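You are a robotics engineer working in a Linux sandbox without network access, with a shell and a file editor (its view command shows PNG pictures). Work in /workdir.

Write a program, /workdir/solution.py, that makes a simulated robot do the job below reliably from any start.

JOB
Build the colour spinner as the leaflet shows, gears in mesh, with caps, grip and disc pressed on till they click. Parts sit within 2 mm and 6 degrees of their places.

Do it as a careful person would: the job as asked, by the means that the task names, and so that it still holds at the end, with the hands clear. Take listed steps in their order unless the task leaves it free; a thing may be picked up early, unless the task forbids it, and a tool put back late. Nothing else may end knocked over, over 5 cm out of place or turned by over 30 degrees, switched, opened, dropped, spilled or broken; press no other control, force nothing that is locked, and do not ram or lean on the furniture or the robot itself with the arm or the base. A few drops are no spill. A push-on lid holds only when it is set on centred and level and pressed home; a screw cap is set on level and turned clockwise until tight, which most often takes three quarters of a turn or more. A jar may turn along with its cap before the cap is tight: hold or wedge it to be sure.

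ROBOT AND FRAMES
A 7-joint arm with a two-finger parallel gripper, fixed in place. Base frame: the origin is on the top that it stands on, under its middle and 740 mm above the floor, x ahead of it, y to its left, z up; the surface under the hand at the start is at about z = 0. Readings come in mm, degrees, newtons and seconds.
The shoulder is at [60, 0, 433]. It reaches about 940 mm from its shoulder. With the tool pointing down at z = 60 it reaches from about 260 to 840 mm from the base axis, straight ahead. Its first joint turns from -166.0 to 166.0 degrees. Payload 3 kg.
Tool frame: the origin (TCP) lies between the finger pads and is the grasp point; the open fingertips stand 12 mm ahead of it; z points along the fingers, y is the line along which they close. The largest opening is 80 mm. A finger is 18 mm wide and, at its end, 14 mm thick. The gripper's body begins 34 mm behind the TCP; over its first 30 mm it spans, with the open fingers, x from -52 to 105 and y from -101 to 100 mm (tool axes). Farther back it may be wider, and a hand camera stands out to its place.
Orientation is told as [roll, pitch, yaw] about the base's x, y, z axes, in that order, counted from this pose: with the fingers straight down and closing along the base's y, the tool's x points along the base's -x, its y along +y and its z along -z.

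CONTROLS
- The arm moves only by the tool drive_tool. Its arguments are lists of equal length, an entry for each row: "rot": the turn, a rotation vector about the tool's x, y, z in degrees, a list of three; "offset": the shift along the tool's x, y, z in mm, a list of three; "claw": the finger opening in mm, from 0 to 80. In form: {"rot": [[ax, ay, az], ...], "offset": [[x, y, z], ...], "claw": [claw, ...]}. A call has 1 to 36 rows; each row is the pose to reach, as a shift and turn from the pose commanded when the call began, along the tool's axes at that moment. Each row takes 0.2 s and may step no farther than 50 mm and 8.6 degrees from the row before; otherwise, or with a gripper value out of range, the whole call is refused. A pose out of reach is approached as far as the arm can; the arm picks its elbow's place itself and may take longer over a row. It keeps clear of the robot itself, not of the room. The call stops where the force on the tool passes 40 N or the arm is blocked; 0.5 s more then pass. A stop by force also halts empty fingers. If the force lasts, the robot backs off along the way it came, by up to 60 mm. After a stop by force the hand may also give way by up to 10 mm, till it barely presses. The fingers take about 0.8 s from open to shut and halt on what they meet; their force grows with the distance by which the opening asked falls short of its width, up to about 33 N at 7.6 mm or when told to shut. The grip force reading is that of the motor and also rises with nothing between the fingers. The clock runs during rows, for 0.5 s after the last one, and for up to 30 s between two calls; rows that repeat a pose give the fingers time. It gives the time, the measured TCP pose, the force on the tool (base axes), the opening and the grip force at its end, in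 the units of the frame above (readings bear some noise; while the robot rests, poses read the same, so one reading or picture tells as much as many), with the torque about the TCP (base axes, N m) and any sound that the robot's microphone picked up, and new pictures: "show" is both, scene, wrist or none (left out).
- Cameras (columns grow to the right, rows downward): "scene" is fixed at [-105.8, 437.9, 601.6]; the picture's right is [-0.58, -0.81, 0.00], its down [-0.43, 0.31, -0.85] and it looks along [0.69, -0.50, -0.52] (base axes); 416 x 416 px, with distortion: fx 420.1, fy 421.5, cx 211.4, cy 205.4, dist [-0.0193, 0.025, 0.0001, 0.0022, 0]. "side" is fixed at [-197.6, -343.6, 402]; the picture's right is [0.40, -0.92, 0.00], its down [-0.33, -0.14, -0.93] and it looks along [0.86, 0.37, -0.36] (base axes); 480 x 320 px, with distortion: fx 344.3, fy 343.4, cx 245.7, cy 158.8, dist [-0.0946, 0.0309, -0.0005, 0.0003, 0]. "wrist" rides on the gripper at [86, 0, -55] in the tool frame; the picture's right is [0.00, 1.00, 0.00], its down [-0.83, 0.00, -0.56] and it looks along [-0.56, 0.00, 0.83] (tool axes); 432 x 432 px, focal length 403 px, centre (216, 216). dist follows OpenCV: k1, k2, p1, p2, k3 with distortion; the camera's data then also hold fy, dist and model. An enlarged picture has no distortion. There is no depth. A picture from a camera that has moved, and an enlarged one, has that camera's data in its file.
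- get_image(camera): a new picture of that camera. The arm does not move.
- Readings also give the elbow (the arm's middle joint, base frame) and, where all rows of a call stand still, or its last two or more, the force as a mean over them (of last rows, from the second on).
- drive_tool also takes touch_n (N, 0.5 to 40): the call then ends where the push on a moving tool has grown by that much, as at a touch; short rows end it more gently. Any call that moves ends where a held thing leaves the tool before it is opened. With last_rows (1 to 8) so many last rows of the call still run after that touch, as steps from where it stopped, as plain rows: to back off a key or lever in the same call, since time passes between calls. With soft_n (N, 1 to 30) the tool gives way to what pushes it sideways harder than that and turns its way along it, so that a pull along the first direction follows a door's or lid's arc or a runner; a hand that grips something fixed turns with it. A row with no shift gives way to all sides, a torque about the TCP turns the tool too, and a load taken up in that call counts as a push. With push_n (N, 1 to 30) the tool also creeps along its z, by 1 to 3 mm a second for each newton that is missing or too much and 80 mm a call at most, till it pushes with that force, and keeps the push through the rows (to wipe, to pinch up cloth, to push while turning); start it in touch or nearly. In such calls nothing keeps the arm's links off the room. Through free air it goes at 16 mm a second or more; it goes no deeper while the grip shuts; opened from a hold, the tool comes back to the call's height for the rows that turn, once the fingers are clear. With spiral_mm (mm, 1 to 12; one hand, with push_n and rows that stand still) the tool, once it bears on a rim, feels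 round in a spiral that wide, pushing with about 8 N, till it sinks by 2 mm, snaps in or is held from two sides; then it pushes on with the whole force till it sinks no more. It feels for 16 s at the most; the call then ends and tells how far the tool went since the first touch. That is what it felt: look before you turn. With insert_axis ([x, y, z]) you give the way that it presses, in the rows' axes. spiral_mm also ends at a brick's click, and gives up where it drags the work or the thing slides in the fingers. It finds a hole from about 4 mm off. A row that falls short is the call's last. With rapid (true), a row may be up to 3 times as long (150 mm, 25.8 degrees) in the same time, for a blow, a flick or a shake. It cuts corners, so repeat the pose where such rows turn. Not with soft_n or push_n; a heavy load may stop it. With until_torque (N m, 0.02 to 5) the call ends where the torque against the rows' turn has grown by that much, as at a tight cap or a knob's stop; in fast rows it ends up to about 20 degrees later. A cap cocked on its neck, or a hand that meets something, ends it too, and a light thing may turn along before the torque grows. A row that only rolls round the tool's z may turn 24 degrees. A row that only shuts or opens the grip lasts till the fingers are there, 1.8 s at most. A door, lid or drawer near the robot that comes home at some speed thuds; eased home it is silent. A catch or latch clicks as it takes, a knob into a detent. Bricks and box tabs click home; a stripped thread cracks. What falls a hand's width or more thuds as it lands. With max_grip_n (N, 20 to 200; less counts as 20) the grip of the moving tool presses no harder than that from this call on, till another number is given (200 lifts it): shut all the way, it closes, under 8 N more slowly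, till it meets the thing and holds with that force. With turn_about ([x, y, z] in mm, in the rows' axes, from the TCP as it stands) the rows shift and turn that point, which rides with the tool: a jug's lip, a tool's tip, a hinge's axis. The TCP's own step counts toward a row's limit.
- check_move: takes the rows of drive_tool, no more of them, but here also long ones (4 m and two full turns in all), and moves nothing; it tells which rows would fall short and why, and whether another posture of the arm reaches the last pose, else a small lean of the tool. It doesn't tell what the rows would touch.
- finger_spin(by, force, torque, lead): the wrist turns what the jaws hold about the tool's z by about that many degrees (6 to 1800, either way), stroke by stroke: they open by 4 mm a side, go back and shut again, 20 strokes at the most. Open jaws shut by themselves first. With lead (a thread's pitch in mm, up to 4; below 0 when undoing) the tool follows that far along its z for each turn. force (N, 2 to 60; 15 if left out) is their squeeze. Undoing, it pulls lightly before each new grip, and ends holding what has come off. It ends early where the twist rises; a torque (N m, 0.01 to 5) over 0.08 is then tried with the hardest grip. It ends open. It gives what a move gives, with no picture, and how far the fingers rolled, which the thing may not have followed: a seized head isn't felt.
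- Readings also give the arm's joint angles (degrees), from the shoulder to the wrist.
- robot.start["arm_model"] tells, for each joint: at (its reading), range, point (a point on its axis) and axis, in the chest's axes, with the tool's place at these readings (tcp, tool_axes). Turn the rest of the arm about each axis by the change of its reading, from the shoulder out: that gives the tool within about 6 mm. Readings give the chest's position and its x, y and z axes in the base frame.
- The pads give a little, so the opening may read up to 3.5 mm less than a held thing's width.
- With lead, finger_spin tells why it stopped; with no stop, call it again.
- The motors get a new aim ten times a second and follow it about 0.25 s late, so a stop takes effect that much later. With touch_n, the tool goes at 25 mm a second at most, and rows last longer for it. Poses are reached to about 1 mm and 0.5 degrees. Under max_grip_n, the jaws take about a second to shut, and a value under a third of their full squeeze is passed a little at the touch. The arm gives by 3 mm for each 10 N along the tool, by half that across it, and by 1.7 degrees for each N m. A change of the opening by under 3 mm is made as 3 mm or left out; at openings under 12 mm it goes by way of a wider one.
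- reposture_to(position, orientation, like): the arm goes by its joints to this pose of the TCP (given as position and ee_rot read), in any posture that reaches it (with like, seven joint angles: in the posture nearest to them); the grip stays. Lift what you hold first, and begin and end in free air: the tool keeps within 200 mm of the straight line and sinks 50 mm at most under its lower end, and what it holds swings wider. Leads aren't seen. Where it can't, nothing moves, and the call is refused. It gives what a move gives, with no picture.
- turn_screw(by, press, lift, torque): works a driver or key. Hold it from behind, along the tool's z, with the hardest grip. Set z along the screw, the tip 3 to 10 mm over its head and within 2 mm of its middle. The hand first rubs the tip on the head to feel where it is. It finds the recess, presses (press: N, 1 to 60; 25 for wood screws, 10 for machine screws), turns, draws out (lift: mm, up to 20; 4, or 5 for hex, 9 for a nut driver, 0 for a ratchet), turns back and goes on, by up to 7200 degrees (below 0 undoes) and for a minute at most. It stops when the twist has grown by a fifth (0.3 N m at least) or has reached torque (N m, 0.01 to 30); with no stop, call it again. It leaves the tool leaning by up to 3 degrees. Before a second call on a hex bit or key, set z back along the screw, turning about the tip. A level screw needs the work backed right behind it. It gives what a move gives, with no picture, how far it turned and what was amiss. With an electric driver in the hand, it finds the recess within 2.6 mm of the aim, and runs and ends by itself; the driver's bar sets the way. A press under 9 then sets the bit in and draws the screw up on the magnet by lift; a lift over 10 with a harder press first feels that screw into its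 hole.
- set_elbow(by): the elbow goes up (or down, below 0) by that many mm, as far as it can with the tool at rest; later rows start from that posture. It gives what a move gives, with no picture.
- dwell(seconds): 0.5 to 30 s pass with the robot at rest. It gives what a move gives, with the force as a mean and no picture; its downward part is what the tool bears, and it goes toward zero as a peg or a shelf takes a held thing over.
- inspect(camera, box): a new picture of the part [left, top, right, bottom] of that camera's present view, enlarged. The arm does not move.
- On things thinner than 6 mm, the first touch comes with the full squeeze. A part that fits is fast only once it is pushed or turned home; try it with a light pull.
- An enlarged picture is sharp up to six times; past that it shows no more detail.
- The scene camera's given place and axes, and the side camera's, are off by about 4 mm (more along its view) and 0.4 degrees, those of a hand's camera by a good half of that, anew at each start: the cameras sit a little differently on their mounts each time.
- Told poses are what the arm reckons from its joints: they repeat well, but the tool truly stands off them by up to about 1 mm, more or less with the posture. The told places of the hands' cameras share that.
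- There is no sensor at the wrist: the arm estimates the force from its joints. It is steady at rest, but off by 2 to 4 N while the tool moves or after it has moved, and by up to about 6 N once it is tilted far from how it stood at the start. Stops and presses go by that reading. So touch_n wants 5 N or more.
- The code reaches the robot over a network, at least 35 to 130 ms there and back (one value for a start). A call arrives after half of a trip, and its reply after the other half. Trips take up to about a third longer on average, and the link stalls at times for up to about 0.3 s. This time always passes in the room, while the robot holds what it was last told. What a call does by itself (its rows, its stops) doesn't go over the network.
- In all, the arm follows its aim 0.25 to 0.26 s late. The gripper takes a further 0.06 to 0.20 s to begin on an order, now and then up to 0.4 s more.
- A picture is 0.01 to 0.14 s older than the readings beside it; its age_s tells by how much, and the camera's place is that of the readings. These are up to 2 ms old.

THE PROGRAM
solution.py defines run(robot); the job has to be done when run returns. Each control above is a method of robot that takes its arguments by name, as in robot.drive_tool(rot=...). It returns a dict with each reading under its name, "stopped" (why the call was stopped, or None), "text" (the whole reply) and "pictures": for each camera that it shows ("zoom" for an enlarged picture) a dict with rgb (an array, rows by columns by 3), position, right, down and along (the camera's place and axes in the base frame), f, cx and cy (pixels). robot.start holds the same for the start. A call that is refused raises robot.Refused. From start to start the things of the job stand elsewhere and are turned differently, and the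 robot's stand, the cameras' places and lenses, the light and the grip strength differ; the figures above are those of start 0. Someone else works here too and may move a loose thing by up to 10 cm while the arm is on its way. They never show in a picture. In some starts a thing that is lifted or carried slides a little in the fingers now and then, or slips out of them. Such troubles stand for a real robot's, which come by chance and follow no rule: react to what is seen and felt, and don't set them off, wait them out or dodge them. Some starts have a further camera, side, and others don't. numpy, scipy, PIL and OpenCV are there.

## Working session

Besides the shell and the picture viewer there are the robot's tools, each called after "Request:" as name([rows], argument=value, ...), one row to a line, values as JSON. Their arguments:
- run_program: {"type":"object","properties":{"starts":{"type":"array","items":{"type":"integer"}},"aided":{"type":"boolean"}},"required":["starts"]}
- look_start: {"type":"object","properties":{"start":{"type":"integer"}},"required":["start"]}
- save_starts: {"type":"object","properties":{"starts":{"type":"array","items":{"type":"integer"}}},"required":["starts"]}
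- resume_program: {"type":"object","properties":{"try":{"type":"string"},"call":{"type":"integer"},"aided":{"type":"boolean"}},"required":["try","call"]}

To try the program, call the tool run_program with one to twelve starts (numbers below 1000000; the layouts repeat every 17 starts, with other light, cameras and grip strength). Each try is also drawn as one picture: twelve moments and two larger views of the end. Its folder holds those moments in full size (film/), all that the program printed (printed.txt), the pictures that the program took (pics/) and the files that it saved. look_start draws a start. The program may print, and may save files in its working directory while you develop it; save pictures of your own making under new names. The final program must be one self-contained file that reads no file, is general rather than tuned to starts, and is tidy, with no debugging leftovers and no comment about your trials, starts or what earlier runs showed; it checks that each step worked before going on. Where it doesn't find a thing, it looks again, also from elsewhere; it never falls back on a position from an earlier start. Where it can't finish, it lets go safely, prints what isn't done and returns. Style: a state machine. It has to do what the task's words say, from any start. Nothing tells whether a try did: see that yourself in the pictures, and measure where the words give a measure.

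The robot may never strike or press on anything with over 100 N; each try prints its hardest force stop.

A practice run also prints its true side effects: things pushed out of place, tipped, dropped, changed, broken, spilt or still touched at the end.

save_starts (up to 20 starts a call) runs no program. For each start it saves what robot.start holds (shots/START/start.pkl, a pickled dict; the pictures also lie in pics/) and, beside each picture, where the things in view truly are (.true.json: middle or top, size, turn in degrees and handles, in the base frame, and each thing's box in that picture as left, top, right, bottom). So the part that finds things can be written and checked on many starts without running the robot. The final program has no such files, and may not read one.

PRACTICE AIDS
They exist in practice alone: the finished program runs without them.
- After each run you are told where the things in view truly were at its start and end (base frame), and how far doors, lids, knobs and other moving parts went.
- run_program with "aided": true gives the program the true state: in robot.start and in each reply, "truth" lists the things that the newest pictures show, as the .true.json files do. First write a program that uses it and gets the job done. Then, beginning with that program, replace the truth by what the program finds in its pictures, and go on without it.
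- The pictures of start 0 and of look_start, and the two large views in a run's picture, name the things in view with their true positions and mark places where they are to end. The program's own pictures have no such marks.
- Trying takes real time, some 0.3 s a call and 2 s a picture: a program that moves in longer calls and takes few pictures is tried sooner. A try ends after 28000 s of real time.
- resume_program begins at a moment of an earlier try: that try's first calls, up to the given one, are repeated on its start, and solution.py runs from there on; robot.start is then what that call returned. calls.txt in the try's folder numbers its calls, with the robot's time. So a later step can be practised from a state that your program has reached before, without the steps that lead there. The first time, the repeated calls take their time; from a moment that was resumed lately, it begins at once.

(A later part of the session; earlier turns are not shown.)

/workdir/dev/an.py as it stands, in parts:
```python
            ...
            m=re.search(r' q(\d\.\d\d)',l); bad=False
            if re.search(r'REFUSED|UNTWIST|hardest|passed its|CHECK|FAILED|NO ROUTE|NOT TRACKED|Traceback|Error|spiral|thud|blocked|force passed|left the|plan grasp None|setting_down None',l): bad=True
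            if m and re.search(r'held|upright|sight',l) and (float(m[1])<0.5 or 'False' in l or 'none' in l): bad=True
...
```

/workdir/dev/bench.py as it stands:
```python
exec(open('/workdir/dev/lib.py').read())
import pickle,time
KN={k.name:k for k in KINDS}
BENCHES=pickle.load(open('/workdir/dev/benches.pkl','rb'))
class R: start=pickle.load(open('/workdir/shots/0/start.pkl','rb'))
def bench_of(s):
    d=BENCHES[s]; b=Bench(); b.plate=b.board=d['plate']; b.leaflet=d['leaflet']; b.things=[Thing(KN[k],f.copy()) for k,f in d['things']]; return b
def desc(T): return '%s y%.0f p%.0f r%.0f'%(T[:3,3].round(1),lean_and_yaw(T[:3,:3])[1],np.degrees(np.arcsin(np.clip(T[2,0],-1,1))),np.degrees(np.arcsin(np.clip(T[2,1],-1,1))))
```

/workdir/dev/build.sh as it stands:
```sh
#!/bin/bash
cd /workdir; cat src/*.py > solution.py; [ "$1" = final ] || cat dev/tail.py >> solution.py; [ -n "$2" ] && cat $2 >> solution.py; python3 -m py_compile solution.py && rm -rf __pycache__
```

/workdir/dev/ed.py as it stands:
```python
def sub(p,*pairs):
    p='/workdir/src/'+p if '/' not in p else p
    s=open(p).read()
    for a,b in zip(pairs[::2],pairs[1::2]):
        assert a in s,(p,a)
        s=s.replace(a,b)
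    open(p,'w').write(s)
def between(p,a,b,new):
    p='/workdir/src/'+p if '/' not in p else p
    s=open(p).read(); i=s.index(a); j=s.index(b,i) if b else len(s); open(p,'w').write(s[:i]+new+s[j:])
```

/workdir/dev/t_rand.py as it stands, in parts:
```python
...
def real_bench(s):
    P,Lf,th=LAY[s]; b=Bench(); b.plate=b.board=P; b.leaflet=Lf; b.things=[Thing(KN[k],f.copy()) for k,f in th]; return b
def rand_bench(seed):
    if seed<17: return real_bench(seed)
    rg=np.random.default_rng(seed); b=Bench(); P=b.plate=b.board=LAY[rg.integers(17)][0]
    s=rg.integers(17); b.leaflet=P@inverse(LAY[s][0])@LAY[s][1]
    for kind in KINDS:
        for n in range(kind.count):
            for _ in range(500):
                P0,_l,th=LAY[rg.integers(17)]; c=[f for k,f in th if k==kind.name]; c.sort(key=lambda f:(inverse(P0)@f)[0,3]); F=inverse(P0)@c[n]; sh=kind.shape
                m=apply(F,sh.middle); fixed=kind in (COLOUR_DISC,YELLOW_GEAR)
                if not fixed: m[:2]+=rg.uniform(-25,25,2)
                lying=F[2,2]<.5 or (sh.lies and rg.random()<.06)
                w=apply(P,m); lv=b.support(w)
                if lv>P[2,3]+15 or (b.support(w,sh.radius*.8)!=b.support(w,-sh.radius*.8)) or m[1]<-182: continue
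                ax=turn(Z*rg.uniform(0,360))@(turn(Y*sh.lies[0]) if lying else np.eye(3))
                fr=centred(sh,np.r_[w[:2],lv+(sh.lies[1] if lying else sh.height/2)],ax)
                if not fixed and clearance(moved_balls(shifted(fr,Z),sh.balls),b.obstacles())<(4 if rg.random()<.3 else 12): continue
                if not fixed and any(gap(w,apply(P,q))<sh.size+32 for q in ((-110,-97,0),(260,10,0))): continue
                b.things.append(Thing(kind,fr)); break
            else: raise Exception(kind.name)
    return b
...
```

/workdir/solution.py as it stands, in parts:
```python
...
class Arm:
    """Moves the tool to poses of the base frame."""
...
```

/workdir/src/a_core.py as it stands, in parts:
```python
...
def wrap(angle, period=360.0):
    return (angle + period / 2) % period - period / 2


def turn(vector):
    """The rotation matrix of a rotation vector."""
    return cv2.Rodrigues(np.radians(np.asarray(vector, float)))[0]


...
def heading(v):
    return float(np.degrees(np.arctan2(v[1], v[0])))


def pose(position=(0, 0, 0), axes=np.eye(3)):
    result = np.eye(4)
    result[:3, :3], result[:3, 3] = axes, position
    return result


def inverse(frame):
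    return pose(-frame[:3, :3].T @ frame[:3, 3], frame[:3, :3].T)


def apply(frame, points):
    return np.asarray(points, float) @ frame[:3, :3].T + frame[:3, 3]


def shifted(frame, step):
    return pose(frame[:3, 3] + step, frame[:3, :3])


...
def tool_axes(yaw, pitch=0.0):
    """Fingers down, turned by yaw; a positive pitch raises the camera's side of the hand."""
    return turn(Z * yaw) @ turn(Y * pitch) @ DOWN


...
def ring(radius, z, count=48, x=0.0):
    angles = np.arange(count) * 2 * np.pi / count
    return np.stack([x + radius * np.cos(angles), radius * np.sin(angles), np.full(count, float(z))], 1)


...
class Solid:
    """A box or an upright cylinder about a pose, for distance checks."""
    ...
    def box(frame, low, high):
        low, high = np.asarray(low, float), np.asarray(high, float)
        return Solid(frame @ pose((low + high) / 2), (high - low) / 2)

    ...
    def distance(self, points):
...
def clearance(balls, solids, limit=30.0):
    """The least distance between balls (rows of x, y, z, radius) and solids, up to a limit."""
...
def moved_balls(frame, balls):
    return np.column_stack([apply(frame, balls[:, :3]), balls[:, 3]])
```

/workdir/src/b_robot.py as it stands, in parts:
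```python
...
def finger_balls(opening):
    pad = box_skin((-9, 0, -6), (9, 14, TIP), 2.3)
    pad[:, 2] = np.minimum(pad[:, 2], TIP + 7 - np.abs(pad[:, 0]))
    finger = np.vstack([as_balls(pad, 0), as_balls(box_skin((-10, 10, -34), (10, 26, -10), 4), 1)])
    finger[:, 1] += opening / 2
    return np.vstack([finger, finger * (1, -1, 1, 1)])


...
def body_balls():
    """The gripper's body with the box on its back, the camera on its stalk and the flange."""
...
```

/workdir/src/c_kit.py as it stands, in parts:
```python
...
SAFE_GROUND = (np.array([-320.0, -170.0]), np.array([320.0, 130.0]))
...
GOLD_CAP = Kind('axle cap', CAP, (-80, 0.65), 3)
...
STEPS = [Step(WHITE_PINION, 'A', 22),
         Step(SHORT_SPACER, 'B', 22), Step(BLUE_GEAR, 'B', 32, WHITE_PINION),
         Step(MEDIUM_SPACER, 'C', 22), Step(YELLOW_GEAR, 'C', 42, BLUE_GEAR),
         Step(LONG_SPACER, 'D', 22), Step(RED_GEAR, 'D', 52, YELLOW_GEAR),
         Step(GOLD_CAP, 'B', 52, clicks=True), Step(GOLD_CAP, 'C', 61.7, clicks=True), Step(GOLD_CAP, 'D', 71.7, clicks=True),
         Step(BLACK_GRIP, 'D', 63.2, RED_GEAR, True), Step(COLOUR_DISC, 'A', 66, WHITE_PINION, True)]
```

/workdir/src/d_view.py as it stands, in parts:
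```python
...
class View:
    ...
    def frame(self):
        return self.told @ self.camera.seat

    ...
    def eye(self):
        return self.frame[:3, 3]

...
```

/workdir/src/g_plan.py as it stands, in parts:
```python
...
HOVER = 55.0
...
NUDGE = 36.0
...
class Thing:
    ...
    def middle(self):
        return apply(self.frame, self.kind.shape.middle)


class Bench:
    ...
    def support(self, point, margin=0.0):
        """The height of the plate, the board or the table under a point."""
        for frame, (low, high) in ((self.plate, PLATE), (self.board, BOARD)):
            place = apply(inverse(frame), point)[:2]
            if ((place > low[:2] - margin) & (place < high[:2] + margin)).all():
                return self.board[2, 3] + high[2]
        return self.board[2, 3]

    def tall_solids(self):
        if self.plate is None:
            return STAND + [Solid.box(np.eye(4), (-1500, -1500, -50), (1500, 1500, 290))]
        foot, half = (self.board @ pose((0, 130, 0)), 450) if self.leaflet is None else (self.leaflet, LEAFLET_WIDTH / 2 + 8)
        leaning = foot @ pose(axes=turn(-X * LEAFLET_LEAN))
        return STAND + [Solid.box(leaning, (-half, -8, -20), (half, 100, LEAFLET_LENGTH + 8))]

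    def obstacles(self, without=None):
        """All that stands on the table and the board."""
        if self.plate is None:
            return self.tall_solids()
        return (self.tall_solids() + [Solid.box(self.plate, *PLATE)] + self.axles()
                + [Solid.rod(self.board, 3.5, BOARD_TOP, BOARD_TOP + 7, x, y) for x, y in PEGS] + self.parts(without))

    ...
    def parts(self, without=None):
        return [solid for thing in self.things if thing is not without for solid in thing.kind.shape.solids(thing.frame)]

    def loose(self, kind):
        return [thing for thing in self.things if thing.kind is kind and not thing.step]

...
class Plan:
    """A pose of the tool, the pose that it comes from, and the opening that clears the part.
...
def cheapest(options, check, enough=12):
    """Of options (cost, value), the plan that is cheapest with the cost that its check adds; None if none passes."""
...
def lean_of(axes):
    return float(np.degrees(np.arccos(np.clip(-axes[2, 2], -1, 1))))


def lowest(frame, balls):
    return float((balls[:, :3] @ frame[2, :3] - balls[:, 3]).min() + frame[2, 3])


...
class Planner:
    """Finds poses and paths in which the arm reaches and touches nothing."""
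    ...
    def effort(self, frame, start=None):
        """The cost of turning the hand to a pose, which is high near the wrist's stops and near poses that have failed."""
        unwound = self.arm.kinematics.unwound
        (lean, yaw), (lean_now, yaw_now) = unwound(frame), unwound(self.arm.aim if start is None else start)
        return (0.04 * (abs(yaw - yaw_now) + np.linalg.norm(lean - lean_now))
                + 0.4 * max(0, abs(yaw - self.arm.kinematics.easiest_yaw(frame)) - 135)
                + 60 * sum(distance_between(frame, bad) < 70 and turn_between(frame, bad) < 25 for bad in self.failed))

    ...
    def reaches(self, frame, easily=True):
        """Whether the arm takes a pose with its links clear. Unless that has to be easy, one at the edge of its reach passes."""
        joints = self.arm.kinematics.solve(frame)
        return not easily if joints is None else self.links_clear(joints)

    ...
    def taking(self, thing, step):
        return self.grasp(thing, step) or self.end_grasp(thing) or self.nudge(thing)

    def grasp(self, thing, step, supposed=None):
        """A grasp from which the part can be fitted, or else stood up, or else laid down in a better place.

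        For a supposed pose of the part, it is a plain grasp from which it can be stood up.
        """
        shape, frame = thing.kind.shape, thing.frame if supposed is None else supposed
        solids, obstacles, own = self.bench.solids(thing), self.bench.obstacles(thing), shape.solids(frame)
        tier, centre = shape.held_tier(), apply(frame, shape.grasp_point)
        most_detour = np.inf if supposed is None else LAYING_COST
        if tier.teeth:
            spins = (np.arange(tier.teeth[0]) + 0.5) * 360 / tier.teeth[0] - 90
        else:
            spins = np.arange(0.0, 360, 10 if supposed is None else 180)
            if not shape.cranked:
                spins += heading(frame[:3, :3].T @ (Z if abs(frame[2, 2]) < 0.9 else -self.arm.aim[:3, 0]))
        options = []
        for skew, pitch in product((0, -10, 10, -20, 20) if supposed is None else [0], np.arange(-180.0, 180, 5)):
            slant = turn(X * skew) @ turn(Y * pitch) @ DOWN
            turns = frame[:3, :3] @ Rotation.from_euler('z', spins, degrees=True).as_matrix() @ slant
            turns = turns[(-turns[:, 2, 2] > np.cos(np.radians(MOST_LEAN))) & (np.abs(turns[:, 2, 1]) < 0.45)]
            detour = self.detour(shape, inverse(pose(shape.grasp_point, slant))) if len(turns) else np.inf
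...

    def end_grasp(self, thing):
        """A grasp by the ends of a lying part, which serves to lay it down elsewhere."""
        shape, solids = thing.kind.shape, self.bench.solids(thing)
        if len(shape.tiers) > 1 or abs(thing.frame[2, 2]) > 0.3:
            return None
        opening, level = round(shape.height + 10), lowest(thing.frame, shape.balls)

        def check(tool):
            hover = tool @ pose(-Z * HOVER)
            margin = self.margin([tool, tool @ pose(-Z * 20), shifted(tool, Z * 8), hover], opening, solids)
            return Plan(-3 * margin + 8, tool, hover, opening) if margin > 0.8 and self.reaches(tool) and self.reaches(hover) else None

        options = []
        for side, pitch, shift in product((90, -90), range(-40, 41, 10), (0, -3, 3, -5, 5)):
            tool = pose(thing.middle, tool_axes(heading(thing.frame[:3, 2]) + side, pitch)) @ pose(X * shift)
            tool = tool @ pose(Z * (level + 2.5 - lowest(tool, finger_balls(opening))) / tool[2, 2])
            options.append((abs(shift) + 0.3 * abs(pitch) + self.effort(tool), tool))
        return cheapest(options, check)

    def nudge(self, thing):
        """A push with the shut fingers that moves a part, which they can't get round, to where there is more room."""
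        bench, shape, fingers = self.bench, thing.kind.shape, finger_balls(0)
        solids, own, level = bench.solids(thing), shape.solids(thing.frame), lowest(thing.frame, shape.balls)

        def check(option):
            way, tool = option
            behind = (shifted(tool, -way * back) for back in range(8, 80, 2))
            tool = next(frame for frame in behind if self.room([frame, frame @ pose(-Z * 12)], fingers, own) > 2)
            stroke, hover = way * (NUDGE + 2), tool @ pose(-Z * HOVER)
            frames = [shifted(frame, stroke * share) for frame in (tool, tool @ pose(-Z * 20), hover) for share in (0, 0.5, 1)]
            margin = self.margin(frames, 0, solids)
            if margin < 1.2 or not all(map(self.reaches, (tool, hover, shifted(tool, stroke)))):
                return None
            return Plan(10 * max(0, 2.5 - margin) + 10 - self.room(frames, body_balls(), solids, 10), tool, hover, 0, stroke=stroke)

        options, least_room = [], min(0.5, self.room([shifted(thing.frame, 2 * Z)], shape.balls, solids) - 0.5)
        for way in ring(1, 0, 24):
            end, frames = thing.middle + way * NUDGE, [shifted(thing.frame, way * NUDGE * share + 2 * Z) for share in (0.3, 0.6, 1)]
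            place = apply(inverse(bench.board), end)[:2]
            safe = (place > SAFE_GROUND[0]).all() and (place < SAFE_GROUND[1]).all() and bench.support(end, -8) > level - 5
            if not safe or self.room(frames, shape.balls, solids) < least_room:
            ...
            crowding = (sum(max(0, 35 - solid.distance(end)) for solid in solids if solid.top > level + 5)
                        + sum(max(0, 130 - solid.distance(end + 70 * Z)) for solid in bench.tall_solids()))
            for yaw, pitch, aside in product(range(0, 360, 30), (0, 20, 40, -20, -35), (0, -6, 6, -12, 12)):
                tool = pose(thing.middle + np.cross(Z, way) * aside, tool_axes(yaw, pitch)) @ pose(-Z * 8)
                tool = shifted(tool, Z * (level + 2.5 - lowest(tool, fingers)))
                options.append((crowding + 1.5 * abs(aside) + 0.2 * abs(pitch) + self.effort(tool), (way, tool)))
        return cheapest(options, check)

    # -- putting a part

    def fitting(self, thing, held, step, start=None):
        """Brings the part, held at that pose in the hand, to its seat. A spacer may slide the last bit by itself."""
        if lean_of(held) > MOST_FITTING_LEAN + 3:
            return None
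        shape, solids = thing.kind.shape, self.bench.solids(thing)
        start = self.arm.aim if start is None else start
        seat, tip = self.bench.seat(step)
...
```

```bash
cd /workdir && python3 - <<'EOF'
exec(open('dev/ed.py').read())
sub('dev/t_rand.py',"                if not fixed and clearance(moved_balls(shifted(fr,Z),sh.balls),b.obstacles())<(4 if rg.random()<.3 else 12): continue\n",
"""                bl=moved_balls(shifted(fr,Z),sh.balls)
                if not fixed and (clearance(bl,b.obstacles())<6 or clearance(bl,[b.tall_solids()[-1]])<14 or clearance(bl,b.parts())<18 or clearance(bl,[Solid.box(np.eye(4),(-300,-131,-10),(150,217,102))])<0): continue
""","<sh.size+32 for","<sh.size+42 for")
sub('g_plan.py',
"        return self.grasp(thing, step) or self.end_grasp(thing) or self.nudge(thing)\n",
"""        return (self.grasp(thing, step) or self.end_grasp(thing) or self.grasp(thing, step, spacing=3)
                or self.nudge(thing))
""",
"def grasp(self, thing, step, supposed=None):","def grasp(self, thing, step, supposed=None, spacing=10):",
"spins = np.arange(0.0, 360, 10 if supposed is None else 180)","spins = np.arange(0.0, 360, spacing if supposed is None else 180)")
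between('g_plan.py','    def end_grasp(self','    # -- putting a part','''    def end_grasp(self, thing):
        """A grasp by the ends of a lying part, which serves to lay it down elsewhere."""
        shape, solids = thing.kind.shape, self.bench.solids(thing)
        if len(shape.tiers) > 1 or abs(thing.frame[2, 2]) > 0.3:
            return None
        opening, level = round(shape.height + 10), lowest(thing.frame, shape.balls)

        def check(tool):
            hover = tool @ pose(-Z * HOVER)
            margin = self.margin([tool, tool @ pose(-Z * 20), shifted(tool, Z * 8), hover], opening, solids)
            if margin < 0.8 or not (self.reaches(tool) and self.reaches(hover)):
                return None
            return Plan(3 * (8 - margin), tool, hover, opening)

        options = []
        for side, skew, pitch, shift in product((90, -90), (0, -8, 8, -16, 16), range(-40, 41, 10), (0, -3, 3, -5, 5)):
            tool = pose(thing.middle, tool_axes(heading(thing.frame[:3, 2]) + side + skew, pitch)) @ pose(X * shift)
            tool = tool @ pose(Z * (level + 2.5 - lowest(tool, finger_balls(opening))) / tool[2, 2])
            options.append((abs(shift) + abs(skew) + 0.3 * abs(pitch) + self.effort(tool), tool))
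        return cheapest(options, check)

    def stances(self, point, level, solids):
        """Poses, with their costs, in which the shut fingers come down to a level at a point and the hand has room."""
        leans = [np.zeros(3)] + [way * lean for lean in (15, 30, 42) for way in ring(1, 0, 12)]
        found = []
        for yaw, lean in product(range(0, 360, 15), leans):
            tool = pose(point, turn(lean) @ tool_axes(yaw)) @ pose(-Z * 8)
            tool = shifted(tool, Z * (level + 2.5 - lowest(tool, finger_balls(0))))
            room = self.room([tool, tool @ pose(-Z * HOVER)], body_balls(), solids, 20)
            if room > 0 and abs(tool[2, 1]) < 0.35 and self.reaches(tool):
                found.append((0.2 * lean_of(tool) + 20 * abs(tool[2, 1]) + 0.5 * (20 - room) + self.effort(tool), tool))
        return sorted(found, key=lambda stance: stance[0])[:80]

    def nudge(self, thing):
        """A push with the shut fingers that moves a part, which they can't get round, to where there is more room."""
        bench, shape, fingers = self.bench, thing.kind.shape, finger_balls(0)
        solids, own, level = bench.solids(thing), shape.solids(thing.frame), lowest(thing.frame, shape.balls)

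        def check(option):
            way, tool = option
            behind = (shifted(tool, -way * back) for back in range(8, 80, 2))
            tool = next(frame for frame in behind if self.room([frame, frame @ pose(-Z * 12)], fingers, own) > 2)
            stroke, hover = way * (NUDGE + 2), tool @ pose(-Z * HOVER)
            frames = [shifted(frame, stroke * share) for frame in (tool, tool @ pose(-Z * 20), hover) for share in (0, 0.5, 1)]
            margin = self.margin(frames, 0, solids) if self.room([tool], fingers, solids) > 1.2 else 0
            if margin < 1.2 or not all(map(self.reaches, (tool, hover, shifted(tool, stroke)))):
                return None
            return Plan(10 * max(0, 2.5 - margin) + 10 - self.room(frames, body_balls(), solids, 10), tool, hover, 0, stroke=stroke)

        options, stances = [], self.stances(thing.middle, level, bench.tall_solids())
        least_room = min(0.5, self.room([shifted(thing.frame, 2 * Z)], shape.balls, solids) - 0.5)
        for way in ring(1, 0, 24):
            end, frames = thing.middle + way * NUDGE, [shifted(thing.frame, way * NUDGE * share + 2 * Z) for share in (0.3, 0.6, 1)]
            place = apply(inverse(bench.board), end)[:2]
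            safe = (place > SAFE_GROUND[0]).all() and (place < SAFE_GROUND[1]).all() and bench.support(end, -8) > level - 5
            if not safe or self.room(frames, shape.balls, solids) < least_room:
                continue
            crowding = (sum(max(0, 35 - solid.distance(end)) for solid in solids if solid.top > level + 5)
                        + sum(max(0, 130 - solid.distance(end + 70 * Z)) for solid in bench.tall_solids()))
            for (cost, tool), aside in product(stances, (0, -6, 6, -12, 12)):
                aslant = abs(wrap(heading(way) - heading(tool[:3, 1]), 90))
                options.append((crowding + cost + 0.2 * aslant + 1.5 * abs(aside), (way, shifted(tool, np.cross(Z, way) * aside))))
        return cheapest(options, check)

''')
EOF
cat > /tmp/t6.py <<'EOF'
exec(open('/workdir/dev/t_rand.py').read().rsplit("\nif __name",1)[0])
for s in (0,4):
  for dy in (0,-2):
    b=real_bench(s); arm=Arm(R); pl=Planner(arm,b); K=arm.kinematics
    th=min(b.loose(GOLD_CAP),key=lambda t:t.middle[0]); b.things=[th]; th.frame=shifted(th.frame,b.plate[:3,1]*dy*(1 if s==0 else -.5)); print(th.middle)
    for name,f in (('fine',lambda:pl.grasp(th,STEPS[9],spacing=3)),('nudge',lambda:pl.nudge(th))):
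        t=time.time(); p=f(); print(name,p and (desc(p.tool),round(p.cost),p.opening,p.stroke),'%.1fs'%(time.time()-t))
EOF
OMP_NUM_THREADS=1 python3 /tmp/t6.py
```

```text
[ 216.43 -129.53    6.35]
fine ('[ 217.1 -135.7   15.4] y-84 p20 r-0', 51, np.float64(27.8), None) 4.8s
nudge ('[ 244.5 -135.9   17.9] y-75 p11 r-11', 266, 0, array([-36.71,  -9.84,   0.  ])) 2.7s
[ 216.44 -127.53    6.35]
fine ('[ 217.3 -135.9   15.7] y-84 p20 r-0', 52, np.float64(27.8), None) 4.9s
nudge ('[ 242.4 -135.6   16.8] y-75 p14 r4', 286, 0, array([-38.,   0.,   0.])) 3.0s
[101.56 232.33   8.07]
fine None 2.9s
nudge ('[ 76.1 229.2  17.1] y90 p42 r0', 160, 0, array([26.87, 26.87,  0.  ])) 0.8s
[102.27 231.62   8.07]
fine None 2.9s
nudge ('[ 76.8 228.5  17.1] y90 p42 r0', 162, 0, array([26.87, 26.87,  0.  ])) 0.8s
```

```bash
cd /workdir && sed -i 's/REFUSED|UNTWIST|/REFUSED|TWISTED|ROUTE|/' dev/an.py && dev/build.sh && (OMP_NUM_THREADS=1 nice timeout 1500 python3 dev/t_rand.py 17-120 > /tmp/rand1.txt 2>&1 &)
```

```text
(no output)
```

Request:
run_program(starts=[85,88,77,78,79,81,82])

```text
start 85: the program ran to its end; ended at 564 s after 350 calls; force stops 0; side effects: none; picture: runs/022_start85/film.png
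truly, at the start (base frame, mm): gear plate middle [495.0, -60.0, 46.0], turned -180.0 degrees; tall pinion middle [465.0, -159.0, 26.0], turned 90.0 degrees; short spacer middle [780.0, 120.0, 5.0], turned 114.0 degrees; medium spacer middle [286.0, 20.0, 22.0], turned -90.0 degrees; long spacer middle [654.0, -10.0, 27.0], turned -87.0 degrees; double gear middle [787.0, -46.0, 22.0], turned 115.0 degrees; double gear middle [235.0, -70.0, 22.0], turned -180.0 degrees; crank gear middle [335.0, -70.0, 25.0], turned -180.0 degrees; axle cap middle [673.0, 107.0, 7.0], turned 12.0 degrees; axle cap middle [489.0, 65.0, 19.0], turned -26.0 degrees; axle cap middle [215.0, -129.0, 7.0], turned -85.0 degrees; crank grip middle [439.0, 59.0, 20.0], turned -178.0 degrees; colour disc middle [605.0, 38.0, 18.0], turned -180.0 degrees; gear project board middle [495.0, -20.0, 10.0], turned -180.0 degrees; colour spinner leaflet middle [411.0, -306.0, 133.0], turned 176.0 degrees
truly, at the end (base frame, mm): gear plate middle [495.0, -60.0, 46.0], turned 180.0 degrees; tall pinion middle [547.0, -60.0, 48.0], turned 97.0 degrees; short spacer middle [512.0, -60.0, 27.0], turned -180.0 degrees; medium spacer middle [477.0, -60.0, 32.0], turned -23.0 degrees; long spacer middle [443.0, -60.0, 37.0], turned -15.0 degrees; double gear middle [512.0, -60.0, 42.0], turned 109.0 degrees; double gear middle [478.0, -60.0, 52.0], turned 179.0 degrees; crank gear middle [443.0, -60.0, 65.0], turned -180.0 degrees; axle cap middle [478.0, -60.0, 68.0], turned 28.0 degrees; axle cap middle [512.0, -60.0, 58.0], turned -2.0 degrees; axle cap middle [201.0, -127.0, 7.0], turned -114.0 degrees; crank grip middle [438.0, 58.0, 20.0], turned -143.0 degrees; colour disc middle [605.0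, 38.0, 18.0], turned -180.0 degrees; orange t-shirt middle [49.0, -338.0, 32.0], its own corners (two of the hem, then the upper outer ends) [[45.0, -259.0, 1.0], [53.0, -331.0, 1.0], [-49.0, -387.0, 1.0], [126.0, -283.0, 1.0]], the middle of its top edge [27.0, -422.0, 5.0], 20% lying open; colour spinner leaflet middle [411.0, -306.0, 133.0], turned 176.0 degrees
Not done: axle cap on axle D; crank grip on the crank gear; colour disc on the tall pinion

start 88: the program ran to its end; ended at 586 s after 462 calls; force stops 0; side effects: none; picture: runs/022_start88/film.png
truly, at the start (base frame, mm): gear plate middle [343.0, -357.0, 46.0], turned 135.0 degrees; tall pinion middle [409.0, -265.0, 38.0], turned 50.0 degrees; short spacer middle [607.0, -439.0, 17.0], turned -96.0 degrees; medium spacer middle [194.0, -227.0, 22.0], turned 90.0 degrees; long spacer middle [509.0, -472.0, 27.0], turned 61.0 degrees; double gear middle [545.0, -561.0, 22.0], turned -173.0 degrees; double gear middle [152.0, -180.0, 22.0], turned 135.0 degrees; crank gear middle [106.0, -252.0, 13.0], turned 109.0 degrees; axle cap middle [660.0, -436.0, 7.0], turned -21.0 degrees; axle cap middle [186.0, -365.0, 7.0], turned -43.0 degrees; axle cap middle [262.0, -24.0, 7.0], turned 170.0 degrees; crank grip middle [259.0, -289.0, 20.0], turned -99.0 degrees; colour disc middle [490.0, -366.0, 18.0], turned 135.0 degrees; colour spinner leaflet middle [216.0, -604.0, 133.0], turned 135.0 degrees; mug middle [-269.0, -460.0, 48.0], turned -175.0 degrees; orange t-shirt middle [-169.0, -239.0, 32.0], its own corners (two of the hem, then the upper outer ends) [[-116.0, -179.0, 1.0], [-161.0, -236.0, 1.0], [-273.0, -204.0, 1.0], [-76.0, -254.0, 1.0]], the middle of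 its top edge [-244.0, -282.0, 5.0], 20% lying open
truly, at the end (base frame, mm): gear plate middle [342.0, -357.0, 46.0], turned 135.0 degrees; tall pinion middle [379.0, -393.0, 48.0], turned 50.0 degrees; short spacer middle [355.0, -369.0, 27.0], turned -30.0 degrees; medium spacer middle [330.0, -344.0, 32.0], turned 150.0 degrees; long spacer middle [306.0, -320.0, 37.0], turned 134.0 degrees; double gear middle [354.0, -369.0, 42.0], turned -174.0 degrees; double gear middle [330.0, -345.0, 52.0], turned 129.0 degrees; crank gear middle [306.0, -320.0, 65.0], turned 136.0 degrees; axle cap middle [330.0, -344.0, 68.0], turned -3.0 degrees; axle cap middle [355.0, -369.0, 58.0], turned -19.0 degrees; axle cap middle [306.0, -320.0, 78.0], turned 169.0 degrees; crank grip middle [293.0, -308.0, 75.0], turned 119.0 degrees; colour disc middle [379.0, -393.0, 72.0], turned 135.0 degrees; gear project board middle [371.0, -329.0, 10.0], turned 135.0 degrees; colour spinner leaflet middle [216.0, -604.0, 133.0], turned 135.0 degrees
The colour spinner is built.

start 77: the program ran to its end; ended at 562 s after 437 calls; force stops 0; side effects: none; picture: runs/022_start77/film.png
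truly, at the start (base frame, mm): gear plate middle [392.0, 308.0, 46.0], turned -135.0 degrees; tall pinion middle [522.0, 369.0, 38.0], turned -77.0 degrees; short spacer middle [380.0, 526.0, 5.0], turned 40.0 degrees; medium spacer middle [207.0, 244.0, 22.0], turned -140.0 degrees; long spacer middle [532.0, 533.0, 27.0], turned 175.0 degrees; double gear middle [563.0, 458.0, 22.0], turned 77.0 degrees; double gear middle [216.0, 117.0, 22.0], turned -135.0 degrees; crank gear middle [320.0, 87.0, 13.0], turned -134.0 degrees; axle cap middle [462.0, 619.0, 7.0], turned 65.0 degrees; axle cap middle [340.0, 428.0, 19.0], turned -43.0 degrees; axle cap middle [231.0, 62.0, 19.0], turned 159.0 degrees; crank grip middle [229.0, 307.0, 20.0], turned -69.0 degrees; colour disc middle [401.0, 455.0, 18.0], turned -135.0 degrees; colour spinner leaflet middle [639.0, 191.0, 133.0], turned -131.0 degrees; gear project board middle [364.0, 336.0, 10.0], turned -135.0 degrees
truly, at the end (base frame, mm): gear plate middle [394.0, 309.0, 46.0], turned -135.0 degrees; tall pinion middle [431.0, 346.0, 48.0], turned -30.0 degrees; short spacer middle [406.0, 321.0, 27.0], turned 108.0 degrees; medium spacer middle [382.0, 297.0, 32.0], turned -79.0 degrees; long spacer middle [357.0, 273.0, 37.0], turned -128.0 degrees; double gear middle [406.0, 321.0, 42.0], turned 59.0 degrees; double gear middle [382.0, 297.0, 52.0], turned -109.0 degrees; crank gear middle [357.0, 273.0, 65.0], turned -134.0 degrees; axle cap middle [357.0, 272.0, 78.0], turned 107.0 degrees; axle cap middle [406.0, 321.0, 58.0], turned -17.0 degrees; axle cap middle [382.0, 297.0, 68.0], turned -165.0 degrees; crank grip middle [345.0, 260.0, 75.0], turned -139.0 degrees; colour disc middle [431.0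, 346.0, 72.0], turned -134.0 degrees; gear project board middle [365.0, 336.0, 10.0], turned -135.0 degrees; colour spinner leaflet middle [639.0, 191.0, 133.0], turned -131.0 degrees
The colour spinner is built.

start 78: the program ran to its end; ended at 613 s after 503 calls; force stops 1, the hardest at 40 N; side effects: none; picture: runs/022_start78/film.png
truly, at the start (base frame, mm): gear plate middle [495.0, -110.0, 46.0], turned -180.0 degrees; tall pinion middle [628.0, -235.0, 11.0], turned 177.0 degrees; short spacer middle [690.0, 8.0, 17.0], turned -167.0 degrees; medium spacer middle [273.0, -20.0, 22.0], turned -166.0 degrees; long spacer middle [767.0, -10.0, 27.0], turned 44.0 degrees; double gear middle [755.0, -120.0, 22.0], turned -180.0 degrees; double gear middle [235.0, -120.0, 22.0], turned -180.0 degrees; crank gear middle [253.0, -206.0, 13.0], turned -112.0 degrees; axle cap middle [702.0, -54.0, 19.0], turned 56.0 degrees; axle cap middle [653.0, -109.0, 19.0], turned -139.0 degrees; axle cap middle [244.0, 56.0, 7.0], turned 29.0 degrees; crank grip middle [489.0, 13.0, 20.0], turned 132.0 degrees; colour disc middle [605.0, -12.0, 18.0], turned -180.0 degrees; gear project board middle [495.0, -70.0, 10.0], turned -180.0 degrees
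truly, at the end (base frame, mm): gear plate middle [495.0, -110.0, 46.0], turned 180.0 degrees; tall pinion middle [547.0, -110.0, 48.0], turned 162.0 degrees; short spacer middle [512.0, -110.0, 27.0], turned -89.0 degrees; medium spacer middle [478.0, -110.0, 32.0], turned 159.0 degrees; long spacer middle [443.0, -110.0, 37.0], turned 104.0 degrees; double gear middle [512.0, -110.0, 42.0], turned -156.0 degrees; double gear middle [478.0, -110.0, 52.0], turned -178.0 degrees; crank gear middle [443.0, -110.0, 65.0], turned -179.0 degrees; axle cap middle [478.0, -110.0, 68.0], turned 75.0 degrees; axle cap middle [512.0, -110.0, 58.0], turned -115.0 degrees; axle cap middle [443.0, -110.0, 78.0], turned 41.0 degrees; crank grip middle [425.0, -110.0, 75.0], turned -163.0 degrees; colour disc middle [547.0, -110.0, 72.0], turned -180.0 degrees; gear project board middle [495.0, -70.0, 10.0], turned -180.0 degrees; colour spinner leaflet middle [559.0, -403.0, 133.0], turned 163.0 degrees
The colour spinner is built.

start 79: the program ran to its end; ended at 577 s after 476 calls; force stops 1, the hardest at 40 N; side effects: none; picture: runs/022_start79/film.png
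truly, at the start (base frame, mm): gear plate middle [343.0, -357.0, 46.0], turned 135.0 degrees; tall pinion middle [333.0, -223.0, 38.0], turned -35.0 degrees; short spacer middle [578.0, -428.0, 17.0], turned -18.0 degrees; medium spacer middle [247.0, -214.0, 22.0], turned 6.0 degrees; long spacer middle [491.0, -467.0, 27.0], turned 51.0 degrees; double gear middle [577.0, -543.0, 22.0], turned 136.0 degrees; double gear middle [152.0, -180.0, 22.0], turned 135.0 degrees; crank gear middle [161.0, -271.0, 22.0], turned 49.0 degrees; axle cap middle [652.0, -457.0, 7.0], turned 53.0 degrees; axle cap middle [259.0, -256.0, 19.0], turned -152.0 degrees; axle cap middle [192.0, -104.0, 19.0], turned -171.0 degrees; crank grip middle [374.0, -255.0, 19.0], turned -69.0 degrees; colour disc middle [490.0, -366.0, 18.0], turned 135.0 degrees; gear project board middle [371.0, -329.0, 10.0], turned 135.0 degrees; colour spinner leaflet middle [240.0, -619.0, 133.0], turned 147.0 degrees
truly, at the end (base frame, mm): gear plate middle [343.0, -357.0, 46.0], turned 135.0 degrees; tall pinion middle [380.0, -394.0, 48.0], turned -34.0 degrees; short spacer middle [355.0, -370.0, 27.0], turned 48.0 degrees; medium spacer middle [331.0, -345.0, 32.0], turned 48.0 degrees; long spacer middle [307.0, -321.0, 37.0], turned 123.0 degrees; double gear middle [355.0, -370.0, 42.0], turned 160.0 degrees; double gear middle [331.0, -345.0, 52.0], turned 138.0 degrees; crank gear middle [306.0, -321.0, 65.0], turned 135.0 degrees; axle cap middle [307.0, -321.0, 78.0], turned 124.0 degrees; axle cap middle [355.0, -370.0, 58.0], turned -156.0 degrees; axle cap middle [331.0, -345.0, 68.0], turned 159.0 degrees; crank grip middle [294.0, -308.0, 75.0], turned -61.0 degrees; colour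 disc middle [380.0, -394.0, 72.0], turned 136.0 degrees; gear project board middle [371.0, -329.0, 10.0], turned 135.0 degrees; colour spinner leaflet middle [240.0, -619.0, 133.0], turned 147.0 degrees
The colour spinner is built.

start 81: the program ran to its end; ended at 616 s after 467 calls; force stops 0; side effects: none; picture: runs/022_start81/film.png
truly, at the start (base frame, mm): gear plate middle [495.0, -60.0, 46.0], turned 180.0 degrees; tall pinion middle [634.0, -142.0, 26.0], turned -138.0 degrees; short spacer middle [751.0, 36.0, 17.0], turned 87.0 degrees; medium spacer middle [300.0, 35.0, 22.0], turned 180.0 degrees; long spacer middle [699.0, 79.0, 27.0], turned 100.0 degrees; double gear middle [787.0, -24.0, 22.0], turned 18.0 degrees; double gear middle [235.0, -70.0, 22.0], turned 180.0 degrees; crank gear middle [333.0, -27.0, 25.0], turned -19.0 degrees; axle cap middle [715.0, 9.0, 19.0], turned -104.0 degrees; axle cap middle [368.0, -83.0, 19.0], turned -95.0 degrees; axle cap middle [230.0, 9.0, 19.0], turned -33.0 degrees; crank grip middle [364.0, -139.0, 7.0], turned -78.0 degrees; colour disc middle [605.0, 38.0, 18.0], turned 180.0 degrees; gear project board middle [495.0, -20.0, 10.0], turned 180.0 degrees; colour spinner leaflet middle [526.0, -307.0, 133.0], turned -179.0 degrees
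truly, at the end (base frame, mm): gear plate middle [495.0, -60.0, 46.0], turned 180.0 degrees; tall pinion middle [546.0, -60.0, 48.0], turned -138.0 degrees; short spacer middle [512.0, -60.0, 27.0], turned 103.0 degrees; medium spacer middle [477.0, -60.0, 32.0], turned -113.0 degrees; long spacer middle [443.0, -60.0, 37.0], turned 172.0 degrees; double gear middle [512.0, -60.0, 42.0], turned 60.0 degrees; double gear middle [478.0, -60.0, 52.0], turned -177.0 degrees; crank gear middle [443.0, -59.0, 65.0], turned 176.0 degrees; axle cap middle [478.0, -60.0, 68.0], turned -104.0 degrees; axle cap middle [512.0, -60.0, 58.0], turned -95.0 degrees; axle cap middle [443.0, -60.0, 78.0], turned -20.0 degrees; crank grip middle [425.0, -58.0, 75.0], turned -80.0 degrees; colour disc middle [546.0, -60.0, 72.0], turned -180.0 degrees; gear project board middle [495.0, -20.0, 10.0], turned -180.0 degrees; colour spinner leaflet middle [526.0, -307.0, 133.0], turned -179.0 degrees
The colour spinner is built.

start 82: the program ran to its end; ended at 587 s after 480 calls; force stops 1, the hardest at 40 N; side effects: none; picture: runs/022_start82/film.png
truly, at the start (base frame, mm): gear plate middle [308.0, -393.0, 46.0], turned 135.0 degrees; tall pinion middle [338.0, -600.0, 11.0], turned 106.0 degrees; short spacer middle [612.0, -463.0, 5.0], turned 113.0 degrees; medium spacer middle [203.0, -237.0, 22.0], turned 55.0 degrees; long spacer middle [518.0, -388.0, 15.0], turned 101.0 degrees; double gear middle [471.0, -560.0, 22.0], turned 61.0 degrees; double gear middle [117.0, -216.0, 22.0], turned 135.0 degrees; crank gear middle [87.0, -323.0, 13.0], turned 54.0 degrees; axle cap middle [575.0, -423.0, 7.0], turned -98.0 degrees; axle cap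 middle [233.0, -272.0, 19.0], turned -62.0 degrees; axle cap middle [173.0, -175.0, 19.0], turned -117.0 degrees; crank grip middle [374.0, -279.0, 20.0], turned -152.0 degrees; colour disc middle [455.0, -401.0, 18.0], turned 135.0 degrees; colour spinner leaflet middle [143.0, -612.0, 133.0], turned 134.0 degrees; orange t-shirt middle [-204.0, -274.0, 32.0], its own corners (two of the hem, then the upper outer ends) [[-152.0, -215.0, 1.0], [-196.0, -272.0, 1.0], [-309.0, -239.0, 1.0], [-111.0, -289.0, 1.0]], the middle of its top edge [-279.0, -317.0, 5.0], 20% lying open
truly, at the end (base frame, mm): gear plate middle [308.0, -392.0, 46.0], turned 135.0 degrees; tall pinion middle [344.0, -429.0, 48.0], turned 172.0 degrees; short spacer middle [320.0, -404.0, 27.0], turned -180.0 degrees; medium spacer middle [295.0, -380.0, 32.0], turned 127.0 degrees; long spacer middle [271.0, -356.0, 37.0], turned 174.0 degrees; double gear middle [320.0, -405.0, 42.0], turned 77.0 degrees; double gear middle [296.0, -380.0, 52.0], turned 141.0 degrees; crank gear middle [271.0, -356.0, 65.0], turned 135.0 degrees; axle cap middle [271.0, -356.0, 78.0], turned -63.0 degrees; axle cap middle [320.0, -404.0, 58.0], turned -38.0 degrees; axle cap middle [295.0, -380.0, 68.0], turned -111.0 degrees; crank grip middle [258.0, -343.0, 75.0], turned 118.0 degrees; colour disc middle [344.0, -429.0, 72.0], turned 136.0 degrees; gear project board middle [336.0, -364.0, 10.0], turned 135.0 degrees; colour spinner leaflet middle [143.0, -612.0, 133.0], turned 134.0 degrees
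The colour spinner is built.
```

```bash
cd /workdir; ls; wc -l src/*; python3 dev/an.py 22 -q; grep -c . /tmp/rand1.txt; grep BAD /tmp/rand1.txt | head -20
```

```text
dev
pics
runs
shots
solution.py
src
start0
tools_show.py
  152 src/a_core.py
  218 src/b_robot.py
  157 src/c_kit.py
  168 src/d_view.py
  212 src/e_fit.py
   58 src/f_spot.py
  529 src/g_plan.py
  123 src/h_eye.py
  416 src/i_builder.py
 2033 total
022_start88 #462 t586 cpu107 fku_......agaLS_.:::agcDagcD::F
022_start82 #480 t587 cpu94 fku_agcDaagagcD..a.....:::agcD::F
022_start79 #476 t577 cpu102 ku_aLS_.......a:agcD::agcDagcD::F
022_start85 #350 t564 cpu199 kuS_.......::aNa!F
022_start78 #503 t613 cpu95 fku_agcDagcD....agcLS_...:::agcDagcD::F
022_start77 #437 t562 cpu92 ku_.......:::agcD::F
022_start81 #467 t616 cpu104 ku_..aLS_.....::agcD:agcDagcD::F
59
```

```bash
cd /workdir; awk '/axle cap on axle D/{f=1} f' runs/022_start85/log.txt | cut -c1-220 | head -80
```

```text
> APPROACH #333 t436 cpu102 axle cap on axle D
   plan grasp None 5.4s
   plan end_grasp None 0.0s
   plan grasp None 18.3s
   plan nudge [ 242.9 -134.2   18.4] y-75 p11 r-11 c282 2.9s
   TWISTED [ 254.2 -140.3   71.8] y-75 p11 r-11 [-39.  24.  -3. 166. -23.   4.  58.] None
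   v65 loose axle cap q0.75 [278.9  69.2  -0. ] tilt0.1 spin179.9  0.7s
   plan grasp None 5.7s
   plan end_grasp None 0.0s
   plan grasp None 19.1s
   plan nudge [ 243.2 -134.2   18.4] y-75 p11 r-11 c281 2.9s
> NUDGE #337 t467 cpu157 
   #339 drive {'touch_n': 8} t500 [244.0, -133.9, 18.0] F [-0.4, 1.1, -0.5] op 0.0 
   #340 drive {'touch_n': 8} t504 [207.1, -143.8, 18.4] F [1.8, -1.1, 1.0] op 0.0 
> APPROACH #342 t506 cpu157 axle cap on axle D
   plan grasp None 4.3s
   plan end_grasp None 0.0s
   plan grasp None 14.3s
   plan nudge None 0.4s
   TWISTED [  82.2 -230.1  113.6] y44 p-31 r0 [  33.  -21. -136.  167.    6.   23. -152.] [ -96.9   14.4    5.8  164.6   41.9   30.5 -176.6]
   v66 loose axle cap q0.85 [294.7  68.9  -0. ] tilt0.1 spin178.9  0.4s
   plan grasp None 4.7s
   plan end_grasp None 0.0s
   plan grasp None 15.4s
   plan nudge None 1.2s
> GIVE_UP #347 t539 cpu199 
> FINISH #347 t539 cpu199 
   #348 set_e {'by': 150} t562 [82.6, -230.4, 113.9] F [0.7, 0.7, 1.4] op 80.0 out of reach, approached as far as the arm can: row 1
   TWISTED [  81.8 -230.1  199.9] y44 p-31 r0 [  28.   16. -118.  168.   44.   54. -174.] None
> END #350 t564 cpu199 
```

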